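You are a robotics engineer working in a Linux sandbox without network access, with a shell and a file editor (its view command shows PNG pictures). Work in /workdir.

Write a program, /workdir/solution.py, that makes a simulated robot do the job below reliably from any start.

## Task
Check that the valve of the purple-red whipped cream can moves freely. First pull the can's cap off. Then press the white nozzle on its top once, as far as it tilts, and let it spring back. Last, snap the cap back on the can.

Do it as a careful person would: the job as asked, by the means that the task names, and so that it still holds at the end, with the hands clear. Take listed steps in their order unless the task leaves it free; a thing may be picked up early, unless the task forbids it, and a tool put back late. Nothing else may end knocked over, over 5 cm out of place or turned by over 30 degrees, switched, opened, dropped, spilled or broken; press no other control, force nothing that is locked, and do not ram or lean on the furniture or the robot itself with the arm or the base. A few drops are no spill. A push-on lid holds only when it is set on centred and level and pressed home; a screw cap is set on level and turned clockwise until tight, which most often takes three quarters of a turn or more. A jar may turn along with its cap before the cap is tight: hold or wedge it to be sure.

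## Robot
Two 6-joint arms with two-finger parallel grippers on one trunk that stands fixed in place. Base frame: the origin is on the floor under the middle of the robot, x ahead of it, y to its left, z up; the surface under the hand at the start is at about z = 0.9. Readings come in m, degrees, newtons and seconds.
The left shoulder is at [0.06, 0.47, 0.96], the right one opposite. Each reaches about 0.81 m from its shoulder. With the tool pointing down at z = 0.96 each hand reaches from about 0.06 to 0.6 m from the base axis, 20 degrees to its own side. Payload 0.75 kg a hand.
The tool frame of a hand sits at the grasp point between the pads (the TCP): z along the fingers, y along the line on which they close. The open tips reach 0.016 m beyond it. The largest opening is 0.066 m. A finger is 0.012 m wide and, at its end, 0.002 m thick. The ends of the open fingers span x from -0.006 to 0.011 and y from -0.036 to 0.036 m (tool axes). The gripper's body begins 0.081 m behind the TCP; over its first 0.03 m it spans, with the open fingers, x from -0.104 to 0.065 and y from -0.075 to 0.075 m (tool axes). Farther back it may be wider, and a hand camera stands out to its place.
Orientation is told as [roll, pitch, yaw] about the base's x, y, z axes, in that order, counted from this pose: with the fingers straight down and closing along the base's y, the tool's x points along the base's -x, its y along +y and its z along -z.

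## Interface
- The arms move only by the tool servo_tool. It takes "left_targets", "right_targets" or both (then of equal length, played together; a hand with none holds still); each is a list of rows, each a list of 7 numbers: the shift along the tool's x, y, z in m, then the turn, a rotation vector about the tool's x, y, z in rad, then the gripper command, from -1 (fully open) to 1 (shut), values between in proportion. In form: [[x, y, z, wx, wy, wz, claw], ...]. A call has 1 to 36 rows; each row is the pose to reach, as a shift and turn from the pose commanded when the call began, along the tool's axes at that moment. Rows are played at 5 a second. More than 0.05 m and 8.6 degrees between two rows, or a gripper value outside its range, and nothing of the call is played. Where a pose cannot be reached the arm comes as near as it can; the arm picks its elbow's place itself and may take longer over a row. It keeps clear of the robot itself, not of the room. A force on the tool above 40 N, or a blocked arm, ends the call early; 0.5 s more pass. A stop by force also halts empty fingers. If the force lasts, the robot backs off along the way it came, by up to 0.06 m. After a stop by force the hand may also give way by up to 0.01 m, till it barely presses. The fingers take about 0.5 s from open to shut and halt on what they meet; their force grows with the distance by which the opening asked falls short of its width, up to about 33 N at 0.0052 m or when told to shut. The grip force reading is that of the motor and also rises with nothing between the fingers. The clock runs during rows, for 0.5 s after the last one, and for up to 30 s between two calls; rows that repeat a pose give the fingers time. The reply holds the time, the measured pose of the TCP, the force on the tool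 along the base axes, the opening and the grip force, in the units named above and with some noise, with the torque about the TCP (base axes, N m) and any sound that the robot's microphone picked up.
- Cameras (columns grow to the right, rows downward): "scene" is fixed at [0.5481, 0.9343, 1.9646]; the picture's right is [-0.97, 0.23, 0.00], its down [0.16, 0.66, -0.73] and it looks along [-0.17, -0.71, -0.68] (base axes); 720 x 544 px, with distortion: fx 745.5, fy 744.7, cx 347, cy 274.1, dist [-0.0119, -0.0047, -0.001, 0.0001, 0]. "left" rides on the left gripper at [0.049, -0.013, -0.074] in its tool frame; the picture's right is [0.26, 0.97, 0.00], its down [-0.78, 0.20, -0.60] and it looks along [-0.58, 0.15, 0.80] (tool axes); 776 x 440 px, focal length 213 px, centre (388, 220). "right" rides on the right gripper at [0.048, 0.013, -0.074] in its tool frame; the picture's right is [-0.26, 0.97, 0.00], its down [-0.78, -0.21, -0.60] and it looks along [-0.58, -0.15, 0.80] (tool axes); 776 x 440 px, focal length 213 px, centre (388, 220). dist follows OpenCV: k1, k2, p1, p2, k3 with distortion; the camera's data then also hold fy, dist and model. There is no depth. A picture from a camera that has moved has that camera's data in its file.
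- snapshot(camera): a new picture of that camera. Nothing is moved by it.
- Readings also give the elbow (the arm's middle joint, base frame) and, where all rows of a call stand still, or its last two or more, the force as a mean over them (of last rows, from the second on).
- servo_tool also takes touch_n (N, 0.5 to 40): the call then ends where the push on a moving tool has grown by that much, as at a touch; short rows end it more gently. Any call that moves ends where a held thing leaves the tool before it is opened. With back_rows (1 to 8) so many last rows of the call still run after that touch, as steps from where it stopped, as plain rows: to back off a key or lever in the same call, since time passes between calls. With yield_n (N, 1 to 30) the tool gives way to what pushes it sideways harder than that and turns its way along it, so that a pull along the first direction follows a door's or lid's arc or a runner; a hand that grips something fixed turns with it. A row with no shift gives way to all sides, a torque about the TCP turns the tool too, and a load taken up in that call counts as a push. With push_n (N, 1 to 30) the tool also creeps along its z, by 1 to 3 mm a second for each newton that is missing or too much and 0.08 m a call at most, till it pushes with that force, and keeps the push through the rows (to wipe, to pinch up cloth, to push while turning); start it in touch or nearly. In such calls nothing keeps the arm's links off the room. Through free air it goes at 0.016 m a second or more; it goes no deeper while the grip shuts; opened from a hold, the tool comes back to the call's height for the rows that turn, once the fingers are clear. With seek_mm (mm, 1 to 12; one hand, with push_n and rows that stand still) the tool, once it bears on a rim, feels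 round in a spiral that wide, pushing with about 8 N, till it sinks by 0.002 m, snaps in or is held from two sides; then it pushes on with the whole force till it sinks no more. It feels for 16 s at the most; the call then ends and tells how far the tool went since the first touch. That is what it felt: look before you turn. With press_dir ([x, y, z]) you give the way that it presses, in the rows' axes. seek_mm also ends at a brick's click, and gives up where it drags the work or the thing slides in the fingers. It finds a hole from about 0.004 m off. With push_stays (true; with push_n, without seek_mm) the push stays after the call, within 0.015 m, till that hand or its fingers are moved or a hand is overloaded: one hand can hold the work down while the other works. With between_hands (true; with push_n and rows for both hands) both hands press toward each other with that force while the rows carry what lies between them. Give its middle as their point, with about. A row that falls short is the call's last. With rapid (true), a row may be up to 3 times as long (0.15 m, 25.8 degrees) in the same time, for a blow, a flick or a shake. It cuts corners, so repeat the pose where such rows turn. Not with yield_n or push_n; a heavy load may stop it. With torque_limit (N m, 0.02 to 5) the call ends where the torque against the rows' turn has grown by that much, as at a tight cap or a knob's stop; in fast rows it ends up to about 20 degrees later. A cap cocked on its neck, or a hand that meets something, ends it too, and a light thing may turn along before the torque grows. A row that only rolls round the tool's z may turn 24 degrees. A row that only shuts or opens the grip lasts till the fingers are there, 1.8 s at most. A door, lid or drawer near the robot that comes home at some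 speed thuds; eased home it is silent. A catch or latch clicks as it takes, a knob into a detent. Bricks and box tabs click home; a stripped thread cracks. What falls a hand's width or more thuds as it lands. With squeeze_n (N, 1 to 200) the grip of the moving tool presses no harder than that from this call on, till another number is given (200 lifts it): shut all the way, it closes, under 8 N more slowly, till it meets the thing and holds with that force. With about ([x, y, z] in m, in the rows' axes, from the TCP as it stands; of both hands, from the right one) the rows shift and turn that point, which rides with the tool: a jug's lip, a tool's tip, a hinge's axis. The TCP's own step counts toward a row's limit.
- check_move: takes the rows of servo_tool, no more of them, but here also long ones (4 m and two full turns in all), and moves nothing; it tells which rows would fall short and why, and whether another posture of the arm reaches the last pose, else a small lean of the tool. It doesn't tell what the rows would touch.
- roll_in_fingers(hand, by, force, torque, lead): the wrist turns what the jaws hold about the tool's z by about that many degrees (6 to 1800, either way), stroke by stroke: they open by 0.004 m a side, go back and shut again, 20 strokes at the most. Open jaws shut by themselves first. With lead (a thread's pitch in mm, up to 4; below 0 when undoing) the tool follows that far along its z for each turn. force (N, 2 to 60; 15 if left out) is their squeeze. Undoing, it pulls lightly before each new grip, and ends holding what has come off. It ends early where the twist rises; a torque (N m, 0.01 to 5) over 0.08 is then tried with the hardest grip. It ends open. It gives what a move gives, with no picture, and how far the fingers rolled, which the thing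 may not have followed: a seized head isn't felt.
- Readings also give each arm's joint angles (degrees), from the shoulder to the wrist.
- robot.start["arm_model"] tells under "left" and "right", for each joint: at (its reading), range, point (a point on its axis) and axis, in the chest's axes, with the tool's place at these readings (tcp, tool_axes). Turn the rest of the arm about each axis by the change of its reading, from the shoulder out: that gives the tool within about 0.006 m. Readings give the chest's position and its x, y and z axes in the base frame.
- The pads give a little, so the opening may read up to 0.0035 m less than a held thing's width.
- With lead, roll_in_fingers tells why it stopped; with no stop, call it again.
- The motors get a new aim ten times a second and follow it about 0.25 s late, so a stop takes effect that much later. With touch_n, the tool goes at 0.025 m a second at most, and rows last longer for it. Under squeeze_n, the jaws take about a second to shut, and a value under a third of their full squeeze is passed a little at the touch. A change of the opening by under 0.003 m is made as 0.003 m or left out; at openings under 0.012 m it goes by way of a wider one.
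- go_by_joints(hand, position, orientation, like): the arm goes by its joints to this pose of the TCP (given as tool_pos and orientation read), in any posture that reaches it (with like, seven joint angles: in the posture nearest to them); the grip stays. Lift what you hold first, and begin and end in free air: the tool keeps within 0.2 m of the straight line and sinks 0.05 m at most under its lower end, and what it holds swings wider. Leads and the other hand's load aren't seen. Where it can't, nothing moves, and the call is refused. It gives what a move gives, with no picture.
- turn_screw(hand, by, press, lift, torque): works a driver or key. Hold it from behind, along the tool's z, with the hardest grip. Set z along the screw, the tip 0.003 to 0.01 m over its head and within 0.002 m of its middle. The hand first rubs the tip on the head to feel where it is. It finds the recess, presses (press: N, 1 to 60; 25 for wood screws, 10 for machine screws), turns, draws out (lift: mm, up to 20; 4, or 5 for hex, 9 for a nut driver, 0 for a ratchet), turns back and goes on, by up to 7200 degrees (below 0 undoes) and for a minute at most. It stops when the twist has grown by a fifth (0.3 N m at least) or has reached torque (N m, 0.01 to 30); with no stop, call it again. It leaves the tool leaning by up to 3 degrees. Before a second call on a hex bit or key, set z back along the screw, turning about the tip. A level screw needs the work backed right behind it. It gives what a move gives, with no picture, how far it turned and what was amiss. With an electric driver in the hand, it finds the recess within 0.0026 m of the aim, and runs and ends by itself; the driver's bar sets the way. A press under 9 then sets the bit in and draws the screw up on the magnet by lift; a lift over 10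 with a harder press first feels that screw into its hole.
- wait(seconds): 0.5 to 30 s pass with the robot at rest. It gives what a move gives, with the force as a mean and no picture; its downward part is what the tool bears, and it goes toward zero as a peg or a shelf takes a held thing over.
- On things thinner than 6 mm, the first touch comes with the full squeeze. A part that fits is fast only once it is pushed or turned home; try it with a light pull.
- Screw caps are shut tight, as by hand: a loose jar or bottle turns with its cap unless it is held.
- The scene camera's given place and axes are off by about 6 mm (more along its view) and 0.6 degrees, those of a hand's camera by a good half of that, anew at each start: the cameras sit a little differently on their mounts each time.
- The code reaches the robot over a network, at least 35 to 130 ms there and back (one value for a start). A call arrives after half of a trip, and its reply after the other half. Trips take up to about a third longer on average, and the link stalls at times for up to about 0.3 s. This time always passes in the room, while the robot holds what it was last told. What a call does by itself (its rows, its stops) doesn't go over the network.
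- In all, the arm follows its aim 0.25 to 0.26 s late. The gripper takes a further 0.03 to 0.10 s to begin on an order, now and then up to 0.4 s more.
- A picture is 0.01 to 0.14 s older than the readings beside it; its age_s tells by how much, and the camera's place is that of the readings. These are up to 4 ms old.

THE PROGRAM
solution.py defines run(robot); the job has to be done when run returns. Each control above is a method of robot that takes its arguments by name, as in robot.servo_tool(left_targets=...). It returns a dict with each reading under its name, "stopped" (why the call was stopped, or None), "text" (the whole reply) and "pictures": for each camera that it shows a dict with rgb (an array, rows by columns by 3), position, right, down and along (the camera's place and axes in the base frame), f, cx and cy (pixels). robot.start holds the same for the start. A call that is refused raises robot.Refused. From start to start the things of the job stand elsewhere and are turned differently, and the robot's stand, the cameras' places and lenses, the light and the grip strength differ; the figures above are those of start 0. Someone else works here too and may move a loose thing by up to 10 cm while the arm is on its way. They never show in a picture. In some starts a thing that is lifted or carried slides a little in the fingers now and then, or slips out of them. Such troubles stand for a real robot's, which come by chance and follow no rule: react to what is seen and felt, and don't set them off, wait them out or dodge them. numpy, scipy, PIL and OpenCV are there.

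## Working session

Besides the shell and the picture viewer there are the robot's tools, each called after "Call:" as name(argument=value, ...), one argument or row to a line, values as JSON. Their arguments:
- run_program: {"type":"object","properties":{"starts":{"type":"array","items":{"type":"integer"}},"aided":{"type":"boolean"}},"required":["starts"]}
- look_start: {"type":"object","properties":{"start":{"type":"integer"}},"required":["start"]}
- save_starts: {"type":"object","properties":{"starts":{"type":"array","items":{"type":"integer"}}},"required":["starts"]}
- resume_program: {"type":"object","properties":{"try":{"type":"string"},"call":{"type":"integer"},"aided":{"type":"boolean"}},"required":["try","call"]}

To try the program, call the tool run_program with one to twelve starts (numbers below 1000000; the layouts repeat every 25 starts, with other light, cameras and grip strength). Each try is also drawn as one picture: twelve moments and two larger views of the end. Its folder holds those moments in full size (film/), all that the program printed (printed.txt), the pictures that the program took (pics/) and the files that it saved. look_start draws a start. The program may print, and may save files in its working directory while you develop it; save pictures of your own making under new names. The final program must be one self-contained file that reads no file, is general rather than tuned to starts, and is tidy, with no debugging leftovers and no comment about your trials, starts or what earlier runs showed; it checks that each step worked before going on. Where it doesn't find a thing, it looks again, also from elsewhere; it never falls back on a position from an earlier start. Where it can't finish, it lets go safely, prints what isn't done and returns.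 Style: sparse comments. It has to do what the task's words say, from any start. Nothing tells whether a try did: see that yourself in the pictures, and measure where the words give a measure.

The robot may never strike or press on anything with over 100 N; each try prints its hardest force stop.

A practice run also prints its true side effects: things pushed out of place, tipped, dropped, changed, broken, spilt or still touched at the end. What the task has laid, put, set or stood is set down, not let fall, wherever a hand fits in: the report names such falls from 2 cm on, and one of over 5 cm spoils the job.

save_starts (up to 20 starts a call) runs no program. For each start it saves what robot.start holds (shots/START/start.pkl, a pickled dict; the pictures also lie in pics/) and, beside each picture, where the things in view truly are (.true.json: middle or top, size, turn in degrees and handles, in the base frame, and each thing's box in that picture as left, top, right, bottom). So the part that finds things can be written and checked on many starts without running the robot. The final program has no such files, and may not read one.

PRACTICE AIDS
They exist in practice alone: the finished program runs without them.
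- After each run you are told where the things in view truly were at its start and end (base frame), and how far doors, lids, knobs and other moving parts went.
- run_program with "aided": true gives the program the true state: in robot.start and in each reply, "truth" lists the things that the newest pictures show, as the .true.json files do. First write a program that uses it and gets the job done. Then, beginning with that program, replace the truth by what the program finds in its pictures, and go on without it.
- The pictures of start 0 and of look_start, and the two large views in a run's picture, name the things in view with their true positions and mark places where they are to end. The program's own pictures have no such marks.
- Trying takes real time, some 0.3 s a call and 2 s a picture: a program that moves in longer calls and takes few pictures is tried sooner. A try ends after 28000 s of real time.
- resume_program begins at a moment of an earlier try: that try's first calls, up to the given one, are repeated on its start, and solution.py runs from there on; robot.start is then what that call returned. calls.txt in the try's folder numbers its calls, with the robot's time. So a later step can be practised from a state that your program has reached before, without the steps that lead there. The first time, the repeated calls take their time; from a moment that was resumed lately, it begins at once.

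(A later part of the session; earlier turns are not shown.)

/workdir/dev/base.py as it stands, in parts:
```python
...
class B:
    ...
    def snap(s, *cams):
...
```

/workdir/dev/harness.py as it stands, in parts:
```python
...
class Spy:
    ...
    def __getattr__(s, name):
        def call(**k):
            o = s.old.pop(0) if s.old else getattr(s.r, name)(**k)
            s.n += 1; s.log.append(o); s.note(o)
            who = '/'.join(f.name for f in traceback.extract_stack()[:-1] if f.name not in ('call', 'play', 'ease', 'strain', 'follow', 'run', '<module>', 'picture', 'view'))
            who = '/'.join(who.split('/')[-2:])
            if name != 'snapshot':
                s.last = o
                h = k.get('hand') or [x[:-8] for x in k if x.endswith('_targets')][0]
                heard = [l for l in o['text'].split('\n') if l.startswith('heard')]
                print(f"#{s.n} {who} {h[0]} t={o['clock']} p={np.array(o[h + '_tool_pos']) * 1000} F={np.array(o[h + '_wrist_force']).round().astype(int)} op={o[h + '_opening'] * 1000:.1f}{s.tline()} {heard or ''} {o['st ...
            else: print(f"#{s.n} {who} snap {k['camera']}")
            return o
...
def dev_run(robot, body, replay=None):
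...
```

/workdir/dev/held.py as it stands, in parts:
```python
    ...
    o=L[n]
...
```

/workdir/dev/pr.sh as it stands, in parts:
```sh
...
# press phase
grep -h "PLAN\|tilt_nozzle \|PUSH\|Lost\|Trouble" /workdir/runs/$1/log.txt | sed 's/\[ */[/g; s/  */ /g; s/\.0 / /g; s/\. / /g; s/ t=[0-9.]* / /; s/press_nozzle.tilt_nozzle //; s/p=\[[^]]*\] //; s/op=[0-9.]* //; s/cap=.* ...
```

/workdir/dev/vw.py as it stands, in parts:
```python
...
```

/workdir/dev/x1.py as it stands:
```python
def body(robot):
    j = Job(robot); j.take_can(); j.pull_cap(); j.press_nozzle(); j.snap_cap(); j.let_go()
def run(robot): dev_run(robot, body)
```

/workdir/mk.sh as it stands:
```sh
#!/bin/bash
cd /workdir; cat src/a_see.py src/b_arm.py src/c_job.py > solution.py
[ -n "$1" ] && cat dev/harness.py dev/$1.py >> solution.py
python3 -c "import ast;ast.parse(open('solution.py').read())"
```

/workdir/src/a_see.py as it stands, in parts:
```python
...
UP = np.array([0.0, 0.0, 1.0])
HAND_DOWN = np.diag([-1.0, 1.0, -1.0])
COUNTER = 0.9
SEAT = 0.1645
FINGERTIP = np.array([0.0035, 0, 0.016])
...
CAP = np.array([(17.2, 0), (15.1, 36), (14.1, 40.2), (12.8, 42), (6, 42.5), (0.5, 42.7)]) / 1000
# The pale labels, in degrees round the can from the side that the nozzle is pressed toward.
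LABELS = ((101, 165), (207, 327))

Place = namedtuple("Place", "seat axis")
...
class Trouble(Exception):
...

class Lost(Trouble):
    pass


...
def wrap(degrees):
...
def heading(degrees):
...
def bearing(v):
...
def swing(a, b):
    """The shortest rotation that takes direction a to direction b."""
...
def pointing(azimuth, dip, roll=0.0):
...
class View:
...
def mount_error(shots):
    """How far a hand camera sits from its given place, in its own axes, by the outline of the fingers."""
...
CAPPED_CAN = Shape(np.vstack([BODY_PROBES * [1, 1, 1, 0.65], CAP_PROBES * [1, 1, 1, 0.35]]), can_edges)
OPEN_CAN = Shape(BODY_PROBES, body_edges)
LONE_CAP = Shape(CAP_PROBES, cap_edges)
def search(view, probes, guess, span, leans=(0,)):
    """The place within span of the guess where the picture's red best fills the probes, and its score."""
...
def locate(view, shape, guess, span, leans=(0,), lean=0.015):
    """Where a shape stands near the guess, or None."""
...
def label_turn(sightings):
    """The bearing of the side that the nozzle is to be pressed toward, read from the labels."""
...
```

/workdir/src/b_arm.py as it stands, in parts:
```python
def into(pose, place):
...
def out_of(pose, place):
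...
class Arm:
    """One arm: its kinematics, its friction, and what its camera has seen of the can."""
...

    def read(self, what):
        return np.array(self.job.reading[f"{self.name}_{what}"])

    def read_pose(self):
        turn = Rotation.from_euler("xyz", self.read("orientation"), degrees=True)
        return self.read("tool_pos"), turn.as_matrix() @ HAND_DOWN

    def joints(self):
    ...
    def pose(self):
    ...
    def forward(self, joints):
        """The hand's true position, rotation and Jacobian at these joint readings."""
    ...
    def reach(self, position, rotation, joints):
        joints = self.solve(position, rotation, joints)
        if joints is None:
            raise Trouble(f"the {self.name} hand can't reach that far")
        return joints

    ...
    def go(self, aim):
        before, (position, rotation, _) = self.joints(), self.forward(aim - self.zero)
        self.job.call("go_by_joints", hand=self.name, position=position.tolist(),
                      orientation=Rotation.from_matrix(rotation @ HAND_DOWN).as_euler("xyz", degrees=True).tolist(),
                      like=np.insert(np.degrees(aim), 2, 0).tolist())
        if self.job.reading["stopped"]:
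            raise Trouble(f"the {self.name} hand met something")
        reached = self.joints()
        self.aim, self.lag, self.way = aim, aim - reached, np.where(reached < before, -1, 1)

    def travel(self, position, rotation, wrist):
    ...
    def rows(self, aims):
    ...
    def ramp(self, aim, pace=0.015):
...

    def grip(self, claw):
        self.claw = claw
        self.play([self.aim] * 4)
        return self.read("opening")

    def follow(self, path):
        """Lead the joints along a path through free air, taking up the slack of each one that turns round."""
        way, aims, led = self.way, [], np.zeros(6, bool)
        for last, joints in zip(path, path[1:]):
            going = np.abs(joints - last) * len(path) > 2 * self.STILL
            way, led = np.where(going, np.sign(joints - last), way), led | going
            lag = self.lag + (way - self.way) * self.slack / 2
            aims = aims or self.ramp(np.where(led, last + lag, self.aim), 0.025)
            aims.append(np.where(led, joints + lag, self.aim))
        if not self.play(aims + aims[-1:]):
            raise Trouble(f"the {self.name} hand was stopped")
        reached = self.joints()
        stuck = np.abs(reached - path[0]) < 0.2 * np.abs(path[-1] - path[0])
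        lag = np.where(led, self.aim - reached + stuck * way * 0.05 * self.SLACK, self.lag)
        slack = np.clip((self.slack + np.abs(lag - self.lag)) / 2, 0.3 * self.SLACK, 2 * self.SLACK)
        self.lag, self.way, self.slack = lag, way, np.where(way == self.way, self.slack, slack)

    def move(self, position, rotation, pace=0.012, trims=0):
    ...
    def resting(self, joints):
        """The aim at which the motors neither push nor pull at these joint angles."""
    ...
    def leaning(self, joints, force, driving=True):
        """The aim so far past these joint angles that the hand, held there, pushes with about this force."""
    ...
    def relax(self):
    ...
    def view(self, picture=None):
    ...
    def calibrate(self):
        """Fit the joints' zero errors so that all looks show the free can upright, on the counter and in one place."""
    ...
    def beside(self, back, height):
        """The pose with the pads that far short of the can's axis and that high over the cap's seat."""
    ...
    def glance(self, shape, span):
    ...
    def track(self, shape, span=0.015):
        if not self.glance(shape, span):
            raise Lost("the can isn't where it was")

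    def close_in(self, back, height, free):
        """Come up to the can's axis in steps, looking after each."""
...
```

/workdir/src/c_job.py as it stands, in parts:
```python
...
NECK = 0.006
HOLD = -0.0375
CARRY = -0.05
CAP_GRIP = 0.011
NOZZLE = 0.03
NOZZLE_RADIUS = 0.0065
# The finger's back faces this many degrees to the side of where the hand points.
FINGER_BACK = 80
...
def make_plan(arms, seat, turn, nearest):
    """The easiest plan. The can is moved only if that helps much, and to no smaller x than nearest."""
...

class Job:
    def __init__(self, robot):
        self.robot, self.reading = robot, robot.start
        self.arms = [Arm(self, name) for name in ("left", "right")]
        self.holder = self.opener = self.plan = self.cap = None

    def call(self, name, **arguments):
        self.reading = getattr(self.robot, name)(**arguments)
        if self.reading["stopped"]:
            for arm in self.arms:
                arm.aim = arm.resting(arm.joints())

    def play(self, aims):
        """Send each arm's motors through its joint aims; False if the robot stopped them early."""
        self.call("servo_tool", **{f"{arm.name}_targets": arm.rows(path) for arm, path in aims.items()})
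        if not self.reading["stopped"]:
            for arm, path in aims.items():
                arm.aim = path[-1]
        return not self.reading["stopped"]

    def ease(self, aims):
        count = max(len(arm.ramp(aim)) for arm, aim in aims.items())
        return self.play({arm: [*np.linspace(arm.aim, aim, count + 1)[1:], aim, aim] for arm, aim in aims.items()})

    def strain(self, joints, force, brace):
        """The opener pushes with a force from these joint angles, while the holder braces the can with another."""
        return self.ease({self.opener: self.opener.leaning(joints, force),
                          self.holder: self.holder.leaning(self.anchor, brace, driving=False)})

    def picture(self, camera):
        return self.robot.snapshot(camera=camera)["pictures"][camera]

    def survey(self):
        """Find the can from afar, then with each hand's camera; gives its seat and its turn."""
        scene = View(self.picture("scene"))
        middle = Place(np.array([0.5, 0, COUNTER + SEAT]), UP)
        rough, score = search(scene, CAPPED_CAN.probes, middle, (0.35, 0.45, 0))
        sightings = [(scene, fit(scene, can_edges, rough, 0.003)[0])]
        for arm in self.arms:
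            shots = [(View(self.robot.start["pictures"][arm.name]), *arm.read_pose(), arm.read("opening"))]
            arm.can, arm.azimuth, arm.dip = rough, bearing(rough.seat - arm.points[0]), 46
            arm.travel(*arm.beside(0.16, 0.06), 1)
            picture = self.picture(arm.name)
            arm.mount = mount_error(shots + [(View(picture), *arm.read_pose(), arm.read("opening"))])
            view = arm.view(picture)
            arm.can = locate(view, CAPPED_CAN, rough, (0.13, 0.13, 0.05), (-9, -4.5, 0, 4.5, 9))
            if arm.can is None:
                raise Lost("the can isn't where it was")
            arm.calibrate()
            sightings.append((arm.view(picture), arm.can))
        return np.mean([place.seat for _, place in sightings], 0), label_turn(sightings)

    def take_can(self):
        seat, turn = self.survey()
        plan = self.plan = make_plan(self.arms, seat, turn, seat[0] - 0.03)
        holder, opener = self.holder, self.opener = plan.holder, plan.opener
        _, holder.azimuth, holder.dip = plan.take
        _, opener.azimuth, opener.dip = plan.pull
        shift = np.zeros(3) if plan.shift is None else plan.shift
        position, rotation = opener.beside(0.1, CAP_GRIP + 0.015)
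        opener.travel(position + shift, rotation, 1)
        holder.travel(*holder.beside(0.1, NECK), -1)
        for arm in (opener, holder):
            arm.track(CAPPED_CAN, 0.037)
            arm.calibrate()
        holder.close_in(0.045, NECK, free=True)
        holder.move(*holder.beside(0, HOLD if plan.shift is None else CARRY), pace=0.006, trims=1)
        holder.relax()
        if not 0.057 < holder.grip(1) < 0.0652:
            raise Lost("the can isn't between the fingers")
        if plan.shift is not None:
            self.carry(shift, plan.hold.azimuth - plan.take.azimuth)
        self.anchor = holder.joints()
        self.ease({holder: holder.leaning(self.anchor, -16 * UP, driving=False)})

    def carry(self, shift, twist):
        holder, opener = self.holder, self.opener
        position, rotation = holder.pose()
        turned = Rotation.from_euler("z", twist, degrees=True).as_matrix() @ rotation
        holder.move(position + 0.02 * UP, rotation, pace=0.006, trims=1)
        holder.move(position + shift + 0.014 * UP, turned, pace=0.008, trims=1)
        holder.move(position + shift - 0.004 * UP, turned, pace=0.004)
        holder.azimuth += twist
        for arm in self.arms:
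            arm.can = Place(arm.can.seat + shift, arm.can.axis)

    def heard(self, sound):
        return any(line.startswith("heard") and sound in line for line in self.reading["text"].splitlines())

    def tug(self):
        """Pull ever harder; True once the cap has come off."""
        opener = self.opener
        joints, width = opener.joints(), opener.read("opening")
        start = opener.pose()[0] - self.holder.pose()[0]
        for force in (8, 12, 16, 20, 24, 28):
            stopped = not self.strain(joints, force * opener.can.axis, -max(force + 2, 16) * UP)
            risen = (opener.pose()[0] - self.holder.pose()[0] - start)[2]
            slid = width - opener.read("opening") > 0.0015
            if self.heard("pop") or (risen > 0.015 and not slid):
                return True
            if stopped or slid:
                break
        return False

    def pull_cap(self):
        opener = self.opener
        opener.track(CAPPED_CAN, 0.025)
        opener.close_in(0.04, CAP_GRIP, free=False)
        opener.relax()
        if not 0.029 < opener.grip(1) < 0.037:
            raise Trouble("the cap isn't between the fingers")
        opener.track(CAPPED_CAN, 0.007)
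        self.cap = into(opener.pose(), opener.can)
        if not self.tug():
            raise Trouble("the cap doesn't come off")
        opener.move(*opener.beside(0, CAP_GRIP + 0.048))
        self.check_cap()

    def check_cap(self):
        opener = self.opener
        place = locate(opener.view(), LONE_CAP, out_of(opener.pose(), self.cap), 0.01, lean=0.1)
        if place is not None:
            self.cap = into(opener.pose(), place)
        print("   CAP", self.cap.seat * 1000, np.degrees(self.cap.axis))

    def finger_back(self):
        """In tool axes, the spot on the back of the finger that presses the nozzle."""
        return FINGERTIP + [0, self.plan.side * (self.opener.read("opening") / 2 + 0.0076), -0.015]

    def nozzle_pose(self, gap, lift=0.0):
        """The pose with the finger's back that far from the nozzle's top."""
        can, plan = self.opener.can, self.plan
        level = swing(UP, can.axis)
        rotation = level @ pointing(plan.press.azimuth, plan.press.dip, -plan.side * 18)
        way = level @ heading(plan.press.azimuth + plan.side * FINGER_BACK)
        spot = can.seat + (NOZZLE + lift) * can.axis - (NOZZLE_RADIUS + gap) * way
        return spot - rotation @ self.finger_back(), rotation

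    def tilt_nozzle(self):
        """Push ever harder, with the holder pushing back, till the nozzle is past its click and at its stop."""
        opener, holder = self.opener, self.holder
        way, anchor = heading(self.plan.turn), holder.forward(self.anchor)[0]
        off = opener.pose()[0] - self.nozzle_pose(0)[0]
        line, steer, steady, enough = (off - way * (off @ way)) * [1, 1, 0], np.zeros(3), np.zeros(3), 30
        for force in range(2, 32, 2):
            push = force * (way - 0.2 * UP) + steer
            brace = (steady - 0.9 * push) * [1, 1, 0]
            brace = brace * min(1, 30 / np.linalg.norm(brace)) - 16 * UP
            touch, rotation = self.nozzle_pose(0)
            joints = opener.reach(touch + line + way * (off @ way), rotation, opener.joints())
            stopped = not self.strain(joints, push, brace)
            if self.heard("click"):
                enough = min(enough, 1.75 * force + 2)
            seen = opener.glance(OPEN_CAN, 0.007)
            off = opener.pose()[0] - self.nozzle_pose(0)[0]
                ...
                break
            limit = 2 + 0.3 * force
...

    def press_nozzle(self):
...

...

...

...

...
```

```bash
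cd /workdir && python3 dev/held.py 022_start1 right 55 66; cat > dev/sm.py <<'E'
"""one-line summaries of runs"""
import sys,re,os; sys.path[:0]=['dev','.']
from vw import *
np.set_printoptions(precision=1,suppress=True,linewidth=200)
for d in sorted(glob.glob(f'runs/{sys.argv[1]}_*'),key=lambda d:int(d.split('start')[1])):
    log=open(d+'/log.txt').read(); L=log.splitlines()
    def F(l): return np.linalg.norm([float(x) for x in re.search(r'F=\[([^]]*)\]',l).group(1).split()])
    op=lambda l: re.search(r'op=([0-9.]+)',l).group(1)
    pick=lambda w:[l for l in L if l.startswith('#') and re.search(w,l.split(' t=')[0]) and ' snap ' not in l]
    tug=pick('tug'); tilt=pick('tilt_nozzle'); snap=pick(r'snap_cap \w|push_home'); grips=pick('grip')
    click=[i for i,l in enumerate(tilt) if 'click' in l]
    P=[l for l in L if 'PUSH' in l]; M=[[float(x) for x in re.search(r'\[([^]]*)\]',l).group(1).split()] for l in L if 'MISS' in l]
    caps=np.array([[float(x) for x in re.search(r'\[([^]]*)\]',l).group(1).split()] for l in L if ' CAP' in l])
    out=f"{d.split('start')[1]:>4} grips={[op(l) for l in grips if float(op(l))<65.3]} tug={len(tug)} click={click} steps={len(P)} Fmax={max([F(l) for l in tilt],default=0):.0f} push={len(snap)}"
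    if snap: out+=f" op={op(snap[-1])} miss={np.round(np.linalg.norm(np.array(M)[-len(snap)-1:,:2],axis=1),1)}"
    out+=f" heard={[re.sub('heard: ','',h) for h in re.findall(r'heard: [a-z ,]+',log)]}"
    print(out.replace("'",''))
    for l in L:
        if re.search(r'Lost|Trouble|Error|Refused|stopped|blocked|left the tool|NOTE|Not done',l) and not l.startswith('    '): print('       ',l[:200])
E
python3 dev/sm.py 020; python3 dev/sm.py 022
```

```text
55 [ -1.6 -10.7   3.1] base [443. -73. 901.] 0.0644 33.2 [-13.8  -0.4 -17.3] 10.7
57 [ -1.6 -10.9   2.7] base [443. -75. 901.] 0.0644 32.8 [-14.1  -2.6 -18. ] 12.3
59 [ -1.7 -10.8   2.6] base [443. -75. 901.] 0.0644 32.6 [-12.7   0.7 -22.9] 14.0
61 [ -1.7 -11.2   3.1] base [444. -75. 901.] 0.0644 33.2 [-10.9  -1.8 -26. ] 14.0
63 [ -1.7 -11.1   3.4] base [444. -75. 901.] 0.0644 33.7 [-14.4  -1.4 -19.9] 14.0
65 [ -1.7 -11.1   3.5] base [444. -75. 901.] 0.0644 32.8 [-13.9  -2.5 -21.6] 14.0
   0 grips=[] tug=0 click=[] steps=0 Fmax=0 push=0 heard=[]
        Refused: it found no way there; nothing moved
   1 grips=[63.4, 34.0] tug=1 click=[6] steps=12 Fmax=30 push=0 heard=[pop, click]
        <run_path>.Lost: the can isn't where it was
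   2 grips=[63.6, 34.2] tug=1 click=[3] steps=8 Fmax=25 push=4 op=33.8 miss=[0.9 0.4 0.7 0.4 0.2] heard=[pop, click, snap]
   3 grips=[63.0, 34.5] tug=3 click=[4] steps=10 Fmax=29 push=0 heard=[pop, click]
        <run_path>.Lost: the can isn't where it was
   4 grips=[63.8, 35.3] tug=1 click=[6] steps=10 Fmax=38 push=3 op=35.0 miss=[0.9 1.7 2.2 2.1] heard=[pop, click, snap]
   5 grips=[64.4, 33.3] tug=1 click=[3] steps=8 Fmax=23 push=2 op=31.8 miss=[0.9 0.8 0.2] heard=[pop, click, snap]
  17 grips=[63.7, 33.7] tug=1 click=[3] steps=8 Fmax=26 push=3 op=33.3 miss=[0.7 0.7 0.5 1.2] heard=[pop, click, snap]
  22 grips=[] tug=0 click=[] steps=0 Fmax=0 push=0 heard=[]
        Refused: it found no way there; nothing moved
   0 grips=[64.6, 34.9] tug=2 click=[4] steps=10 Fmax=30 push=4 op=34.9 miss=[0.8 1.1 1.1 1.  0.3] heard=[pop, click, snap]
   1 grips=[64.4, 34.8] tug=1 click=[6] steps=14 Fmax=39 push=3 op=34.6 miss=[0.8 2.2 1.7 0.8] heard=[pop, click, snap]
   3 grips=[65.0, 34.8] tug=2 click=[4] steps=10 Fmax=32 push=4 op=34.8 miss=[0.9 0.8 2.5 2.6 1.2] heard=[pop, click, snap]
  22 grips=[65.1, 34.8] tug=1 click=[5] steps=8 Fmax=37 push=4 op=33.7 miss=[0.6 0.2 0.4 0.4 0.6] heard=[pop, click, snap]
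```

```bash
cd /workdir && cp -r src dev/src_v2 && python3 - <<'E'
a=open('src/a_see.py').read()
a=a.replace("LABELS = ((101, 165), (207, 327))","LABELS = ((105, 169), (211, 331))")
a=a.replace('''class Lost(Trouble):
    pass
''','''class Stopped(Trouble):
    pass


class Dropped(Trouble):
    pass
''')
open('src/a_see.py','w').write(a)
b=open('src/b_arm.py').read()
b=b.replace('raise Trouble(f"the {self.name} hand met something")','raise Stopped(f"the {self.name} hand met something")').replace('raise Trouble(f"the {self.name} hand was stopped")','raise Stopped(f"the {self.name} hand was stopped")').replace("raise Lost(","raise Trouble(")
b=b.replace('''    def grip(self, claw):
        self.claw = claw
''','''    def grip(self, claw):
        self.relax()
        self.claw = claw
''')
b+='''
    def back_off(self):
        """Open the hand, bring it up to where the can is slim, and draw it back."""
        if self.claw > 0:
            self.grip(-1)
        position, rotation = self.pose()
        position[2] = max(position[2], self.can.seat[2] + NECK)
        self.move(position, rotation, pace=0.008)
        ahead = (self.can.seat - position) @ heading(self.azimuth)
        self.move(position - max(0.13 - ahead, 0) * heading(self.azimuth), rotation)
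'''
open('src/b_arm.py','w').write(b)
c=open('src/c_job.py').read()
i=c.index('class Job:')
c=c[:i]+'''class Job:
    STEPS = ("pull the cap off", "press the nozzle", "snap the cap back on")

    def __init__(self, robot):
        self.robot, self.reading = robot, robot.start
        self.failures = (Trouble, robot.Refused)
        self.arms = [Arm(self, name) for name in ("left", "right")]
        self.plan = self.holder = self.opener = None
        self.anchor = self.origin = self.nearest = self.cap = None
        self.opened = self.pressed = self.closed = False

    def call(self, name, **arguments):
        self.reading = getattr(self.robot, name)(**arguments)
        if self.reading["stopped"]:
            for arm in self.arms:
                arm.aim = arm.resting(arm.joints())

    def heard(self, sound):
        return any(line.startswith("heard") and sound in line for line in self.reading["text"].splitlines())

    def picture(self, camera):
        return self.robot.snapshot(camera=camera)["pictures"][camera]

    def play(self, aims):
        """Send each arm's motors through its joint aims; False if the robot stopped them early."""
        self.call("servo_tool", **{f"{arm.name}_targets": arm.rows(path) for arm, path in aims.items()})
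        if not self.reading["stopped"]:
            for arm, path in aims.items():
                arm.aim = path[-1]
        return not self.reading["stopped"]

    def ease(self, aims):
        count = max(len(arm.ramp(aim)) for arm, aim in aims.items())
        return self.play({arm: [*np.linspace(arm.aim, aim, count + 1)[1:], aim, aim] for arm, aim in aims.items()})

    def strain(self, joints, force, brace):
        """The opener pushes with a force from these joint angles, while the holder braces the can with another."""
        return self.ease({self.opener: self.opener.leaning(joints, force),
                          self.holder: self.holder.leaning(self.anchor, brace, driving=False)})

    def spot_can(self):
        """Roughly where the can stands: by the scene camera, or else by the hands' cameras turned this way and that."""
        middle = Place(np.array([0.5, 0, COUNTER + SEAT]), UP)
        rough, score = search(View(self.picture("scene")), CAPPED_CAN.probes, middle, (0.35, 0.45, 0))
        for angle, arm in product((50, 25, 75), self.arms):
            if score > 0.45:
                return rough
            azimuth = -angle * np.sign(arm.points[0, 1])
            arm.travel(arm.points[0] + 0.33 * heading(azimuth) + 0.22 * UP, pointing(azimuth, 52), 1)
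            rough, score = search(arm.view(), CAPPED_CAN.probes, middle, (0.35, 0.45, 0.025), (-4, 0, 4))
        raise Trouble("the can is nowhere to be seen")

    def survey(self):
        """Look at the can from close by with both hands; gives its seat and its turn."""
        rough = self.spot_can()
        self.nearest = min(self.nearest or np.inf, rough.seat[0] - 0.03)
        for arm in self.arms:
            arm.can, arm.azimuth, arm.dip, arm.looks = rough, bearing(rough.seat - arm.points[0]), 46, []
            arm.travel(*arm.beside(0.16, 0.06), 1)
        sightings = []
        for arm in self.arms:
            picture = self.picture(arm.name)
            shots = self.robot.start["pictures"][arm.name], self.robot.start
            arm.mount = mount_error([(View(p), *arm.read_pose(r), 0.066) for p, r in (shots, (picture, self.reading))])
            place = locate(arm.view(picture), CAPPED_CAN, rough, (0.13, 0.13, 0.05), (-9, -4.5, 0, 4.5, 9))
            if place is None:
                raise Trouble("the can isn't where it was")
            arm.can = place
            arm.calibrate()
            sightings.append((arm.view(picture), arm.can))
        seat = np.mean([place.seat for _, place in sightings], 0)
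        scene = View(self.picture("scene"))
        place = locate(scene, CAPPED_CAN, Place(seat, UP), (0.06, 0.06, 0.012), lean=0.003)
        return seat, label_turn(sightings + [(scene, place)] * (place is not None))

    def take_can(self):
        plan = self.plan = make_plan(self.arms, *self.survey(), self.nearest)
        holder, opener = self.holder, self.opener = plan.holder, plan.opener
        _, holder.azimuth, holder.dip = plan.take
        _, opener.azimuth, opener.dip = plan.pull
        moving, surveyed = plan.shift is not None, opener.can.seat
        position, rotation = opener.beside(0.1, CAP_GRIP + 0.015)
        opener.travel(position + (plan.shift if moving else 0), rotation, 1)
        holder.travel(*holder.beside(0.1, NECK), -1)
        for arm in (opener, holder):
            arm.track(CAPPED_CAN, 0.037)
            arm.calibrate()
        holder.close_in(0.045, NECK, free=True)
        opener.track(CAPPED_CAN, 0.025)
        if np.linalg.norm(opener.can.seat - surveyed) > 0.022:
            raise Trouble("the can has been moved")
        holder.move(*holder.beside(0, CARRY if moving else HOLD), pace=0.006, trims=1)
        self.grip_can()
        if moving:
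            position, rotation = self.origin = holder.pose()
            twist = Rotation.from_euler("z", plan.hold.azimuth - plan.take.azimuth, degrees=True).as_matrix()
            self.carry(position + plan.shift, twist @ rotation)
        self.anchor = holder.joints()
        self.ease({holder: holder.leaning(self.anchor, -16 * UP, driving=False)})

    def grip_can(self):
        if self.holder.grip(1) < 0.057:
            raise Trouble("the can isn't between the fingers")

    def carry(self, goal, turned):
        """Carry the can just clear of the counter till the holder has this pose, gripping anew if it slips."""
        holder = self.holder
        start = holder.pose()
        try:
            for _ in range(4):
                position, rotation = holder.pose()
                try:
                    holder.move(position + 0.02 * UP, rotation, pace=0.006, trims=1)
                    holder.move(goal + 0.014 * UP, turned, pace=0.008, trims=1)
                    return holder.move(goal - 0.004 * UP, turned, pace=0.004)
                except Stopped:
                    holder.grip(-1)
                    position, rotation = holder.pose()
                    holder.move(np.r_[position[:2], goal[2]], rotation, pace=0.005, trims=1)
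                    self.grip_can()
            raise Trouble("the can keeps slipping")
        finally:
            position, rotation = holder.pose()
            holder.azimuth += wrap(bearing(rotation[:, 2]) - bearing(start[1][:, 2]))
            for arm in self.arms:
                arm.can = Place(arm.can.seat + (position - start[0]) * [1, 1, 0], arm.can.axis)

    def let_go(self):
        """Take both hands away, with the can back where it was taken from."""
        if self.opener:
            self.opener.back_off()
            if self.origin:
                origin, self.origin = self.origin, None
                self.holder.relax()
                self.carry(*origin)
            self.holder.back_off()
        self.holder = self.opener = self.anchor = self.cap = None

    def tug(self):
        """Pull ever harder; True once the cap has come off."""
        opener = self.opener
        joints, width = opener.joints(), opener.read("opening")
        start = opener.pose()[0] - self.holder.pose()[0]
        for force in (8, 12, 16, 20, 24, 28):
            stopped = not self.strain(joints, force * opener.can.axis, -max(force + 2, 16) * UP)
            risen = (opener.pose()[0] - self.holder.pose()[0] - start)[2]
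            slid = width - opener.read("opening") > 0.0015
            if self.heard("pop") or (risen > 0.015 and not slid):
                return True
            if stopped or slid:
                break
        return False

    def pull_cap(self):
        opener = self.opener
        opener.track(CAPPED_CAN, 0.025)
        for back in (0.04, 0, 0):
            opener.close_in(back, CAP_GRIP, free=False)
            if not 0.029 < opener.grip(1) < 0.039:
                raise Trouble("the cap isn't between the fingers")
            opener.track(CAPPED_CAN, 0.007)
            cap = into(opener.pose(), opener.can)
            if self.tug():
                self.cap, self.opened = cap, True
                return
            opener.grip(-1)
        raise Trouble("the cap doesn't come off")

    def check_cap(self):
        """See that the cap is still in the fingers, and how it sits there now."""
        opener = self.opener
        if opener.read("opening") < 0.02:
            self.cap = None
            raise Dropped("the cap has slipped out of the fingers")
        place = locate(opener.view(), LONE_CAP, out_of(opener.pose(), self.cap), 0.019, lean=0.1)
        if place is not None:
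            self.cap = into(opener.pose(), place)
        print("   CAP", self.cap.seat * 1000, np.degrees(self.cap.axis), opener.read("opening"))

    def cap_pose(self, height):
        """The pose that holds the cap level, that high over its seat."""
        can, rotation = self.opener.can, self.opener.beside(0, 0)[1]
        rotation = swing(rotation @ self.cap.axis, can.axis) @ rotation
        return can.seat + height * can.axis - rotation @ self.cap.seat, rotation

    def cap_miss(self):
        return out_of(self.opener.pose(), self.cap).seat - self.opener.can.seat

    def raise_cap(self):
        """Go straight up till the cap and the fingers can pass over the nozzle."""
        opener = self.opener
        for _ in range(3):
            position, rotation = opener.pose()
            short = OVER_NOZZLE - min(self.cap_miss()[2], (position - opener.can.seat)[2] - 0.012)
            if short < 0.006:
                return
            opener.move(position + short * UP, rotation)
            self.check_cap()

    def nozzle_pose(self, gap, height=NOZZLE):
        """The pose with the finger's back that far from the nozzle."""
        can, plan = self.opener.can, self.plan
        level = swing(UP, can.axis)
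        rotation = level @ pointing(plan.press.azimuth, plan.press.dip, -plan.side * 18)
        way = level @ heading(plan.press.azimuth + plan.side * FINGER_BACK)
        finger = FINGERTIP + [0, plan.side * (self.opener.read("opening") / 2 + 0.0076), -0.015]
        return can.seat + height * can.axis - (NOZZLE_RADIUS + gap) * way - rotation @ finger, rotation

    def tilt_nozzle(self):
        """Push ever harder, with the holder pushing back, till the nozzle is past its click and at its stop.

        Gives how far the finger went past where the nozzle stood.
        """
        opener, holder = self.opener, self.holder
        way, anchor = heading(self.plan.turn), holder.forward(self.anchor)[0]
        off = opener.pose()[0] - self.nozzle_pose(0)[0]
        line, steer, steady, enough = (off - way * (off @ way)) * [1, 1, 0], np.zeros(3), np.zeros(3), 30
        for force in range(2, 32, 2):
            push = force * (way - 0.2 * UP) + steer
            brace = (steady - 0.9 * push) * [1, 1, 0]
            brace = brace * min(1, 30 / np.linalg.norm(brace)) - 16 * UP
            touch, rotation = self.nozzle_pose(0)
            joints = opener.reach(touch + line + way * (off @ way), rotation, opener.joints())
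            stopped = not self.strain(joints, push, brace)
            if self.heard("click") and not self.pressed:
                self.pressed, enough = True, 1.75 * force + 2
            seen = opener.glance(OPEN_CAN, 0.007)
            off = opener.pose()[0] - self.nozzle_pose(0)[0]
            print("   PUSH", force, np.array([off @ way, (off - line) @ np.cross(UP, way), off @ opener.can.axis]) * 1000, steer, holder.read("wrist_force"), (anchor - holder.pose()[0]) * 1000)
            if stopped or force >= enough or off @ way > 0.018 or np.linalg.norm(opener.read("wrist_force")) > 36.5:
                break
            limit = 2 + 0.3 * force
            steer = np.clip(steer - 700 * seen * (off - line - way * (off @ way)), -limit, limit)
            steady += 1500 * (anchor - holder.pose()[0])
        self.strain(opener.reach(*self.nozzle_pose(0.002), opener.joints()), -2 * way, -16 * UP)
        return off @ way

    def press_nozzle(self):
        opener = self.opener
        self.raise_cap()
        opener.move(*self.nozzle_pose(0.016, OVER_NOZZLE + 0.012))
        opener.move(*self.nozzle_pose(0.016, NOZZLE + 0.003))
        opener.track(OPEN_CAN, 0.025)
        opener.move(*self.nozzle_pose(0.007), trims=1)
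        opener.track(OPEN_CAN)
        opener.move(*self.nozzle_pose(0.002), trims=1)
        self.tilt_nozzle()
        opener.move(*self.nozzle_pose(0.012))
        opener.glance(OPEN_CAN, 0.015)
        if not self.pressed:
            raise Trouble("the nozzle doesn't give")

    def snap_cap(self):
        opener = self.opener
        self.raise_cap()
        opener.move(*self.cap_pose(OVER_NOZZLE), trims=1)
        self.check_cap()
        for height in (0.02, 0.005, 0.003, 0.003, 0.003):
            width = opener.read("opening")
            opener.move(*self.cap_pose(height), pace=0.008, trims=2 if height < 0.01 else 0)
            if abs(opener.read("opening") - width) > 0.0004:
                self.check_cap()
            opener.track(OPEN_CAN, 0.012)
            print("   MISS", self.cap_miss() * 1000)
            if height < 0.01 and np.linalg.norm(self.cap_miss()[:2]) < 0.001:
                break
        for force in (3, 8, 13, 18, 23, 28):
            stopped = not self.strain(opener.joints(), -force * opener.can.axis, -10 * UP)
            self.closed = self.heard("snap")
            opener.glance(OPEN_CAN, 0.007)
            print("   MISS", self.cap_miss() * 1000)
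            if self.closed or stopped:
                break
        if not self.closed:
            raise Trouble("the cap doesn't snap on")

    def attempt(self, step, done, tries, between=None):
        for left in reversed(range(tries)):
            try:
                step()
            except self.failures as trouble:
                print("   NOTE", step.__name__, repr(trouble))
                if isinstance(trouble, Dropped) or not (left or done()):
                    raise
            if done():
                return
            if between:
                between()

    def uncap(self):
        self.take_can()
        self.pull_cap()

    def work(self):
        self.attempt(self.uncap, lambda: self.opened, 6, self.let_go)
        self.attempt(self.press_nozzle, lambda: self.pressed, 3)
        self.attempt(self.snap_cap, lambda: self.closed, 4)
        self.let_go()
'''
c=c.replace("NOZZLE = 0.03\n","NOZZLE = 0.03\nOVER_NOZZLE = 0.055\n")
open('src/c_job.py','w').write(c)
b=open('src/b_arm.py').read()
b=b.replace('''    def read(self, what):
        return np.array(self.job.reading[f"{self.name}_{what}"])

    def read_pose(self):
        turn = Rotation.from_euler("xyz", self.read("orientation"), degrees=True)
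        return self.read("tool_pos"), turn.as_matrix() @ HAND_DOWN
''','''    def read(self, what, reading=None):
        return np.array((reading or self.job.reading)[f"{self.name}_{what}"])

    def read_pose(self, reading=None):
        turn = Rotation.from_euler("xyz", self.read("orientation", reading), degrees=True)
        return self.read("tool_pos", reading), turn.as_matrix() @ HAND_DOWN
''')
open('src/b_arm.py','w').write(b)
open('dev/x1.py','w').write('''def body(robot): Job(robot).work()
def run(robot): dev_run(robot, body)
''')
h=open('dev/harness.py').read()
h=h.replace("'strain', 'follow', 'run'","'strain', 'follow', 'move1', 'go', 'run'")
open('dev/harness.py','w').write(h)
s=open('dev/sm.py').read()
s=s.replace("grips=pick('grip')","grips=pick('grip [lr]$')").replace("    print(out.replace","    if len(caps): out+=f' slid={np.round(np.linalg.norm(np.diff(caps,axis=0),axis=1)).astype(int)}'\n    if 'shift=[' in log: out+=' SHIFT'\n    print(out.replace")
open('dev/sm.py','w').write(s)
E
./mk.sh x1
```

```text
(no output)
```

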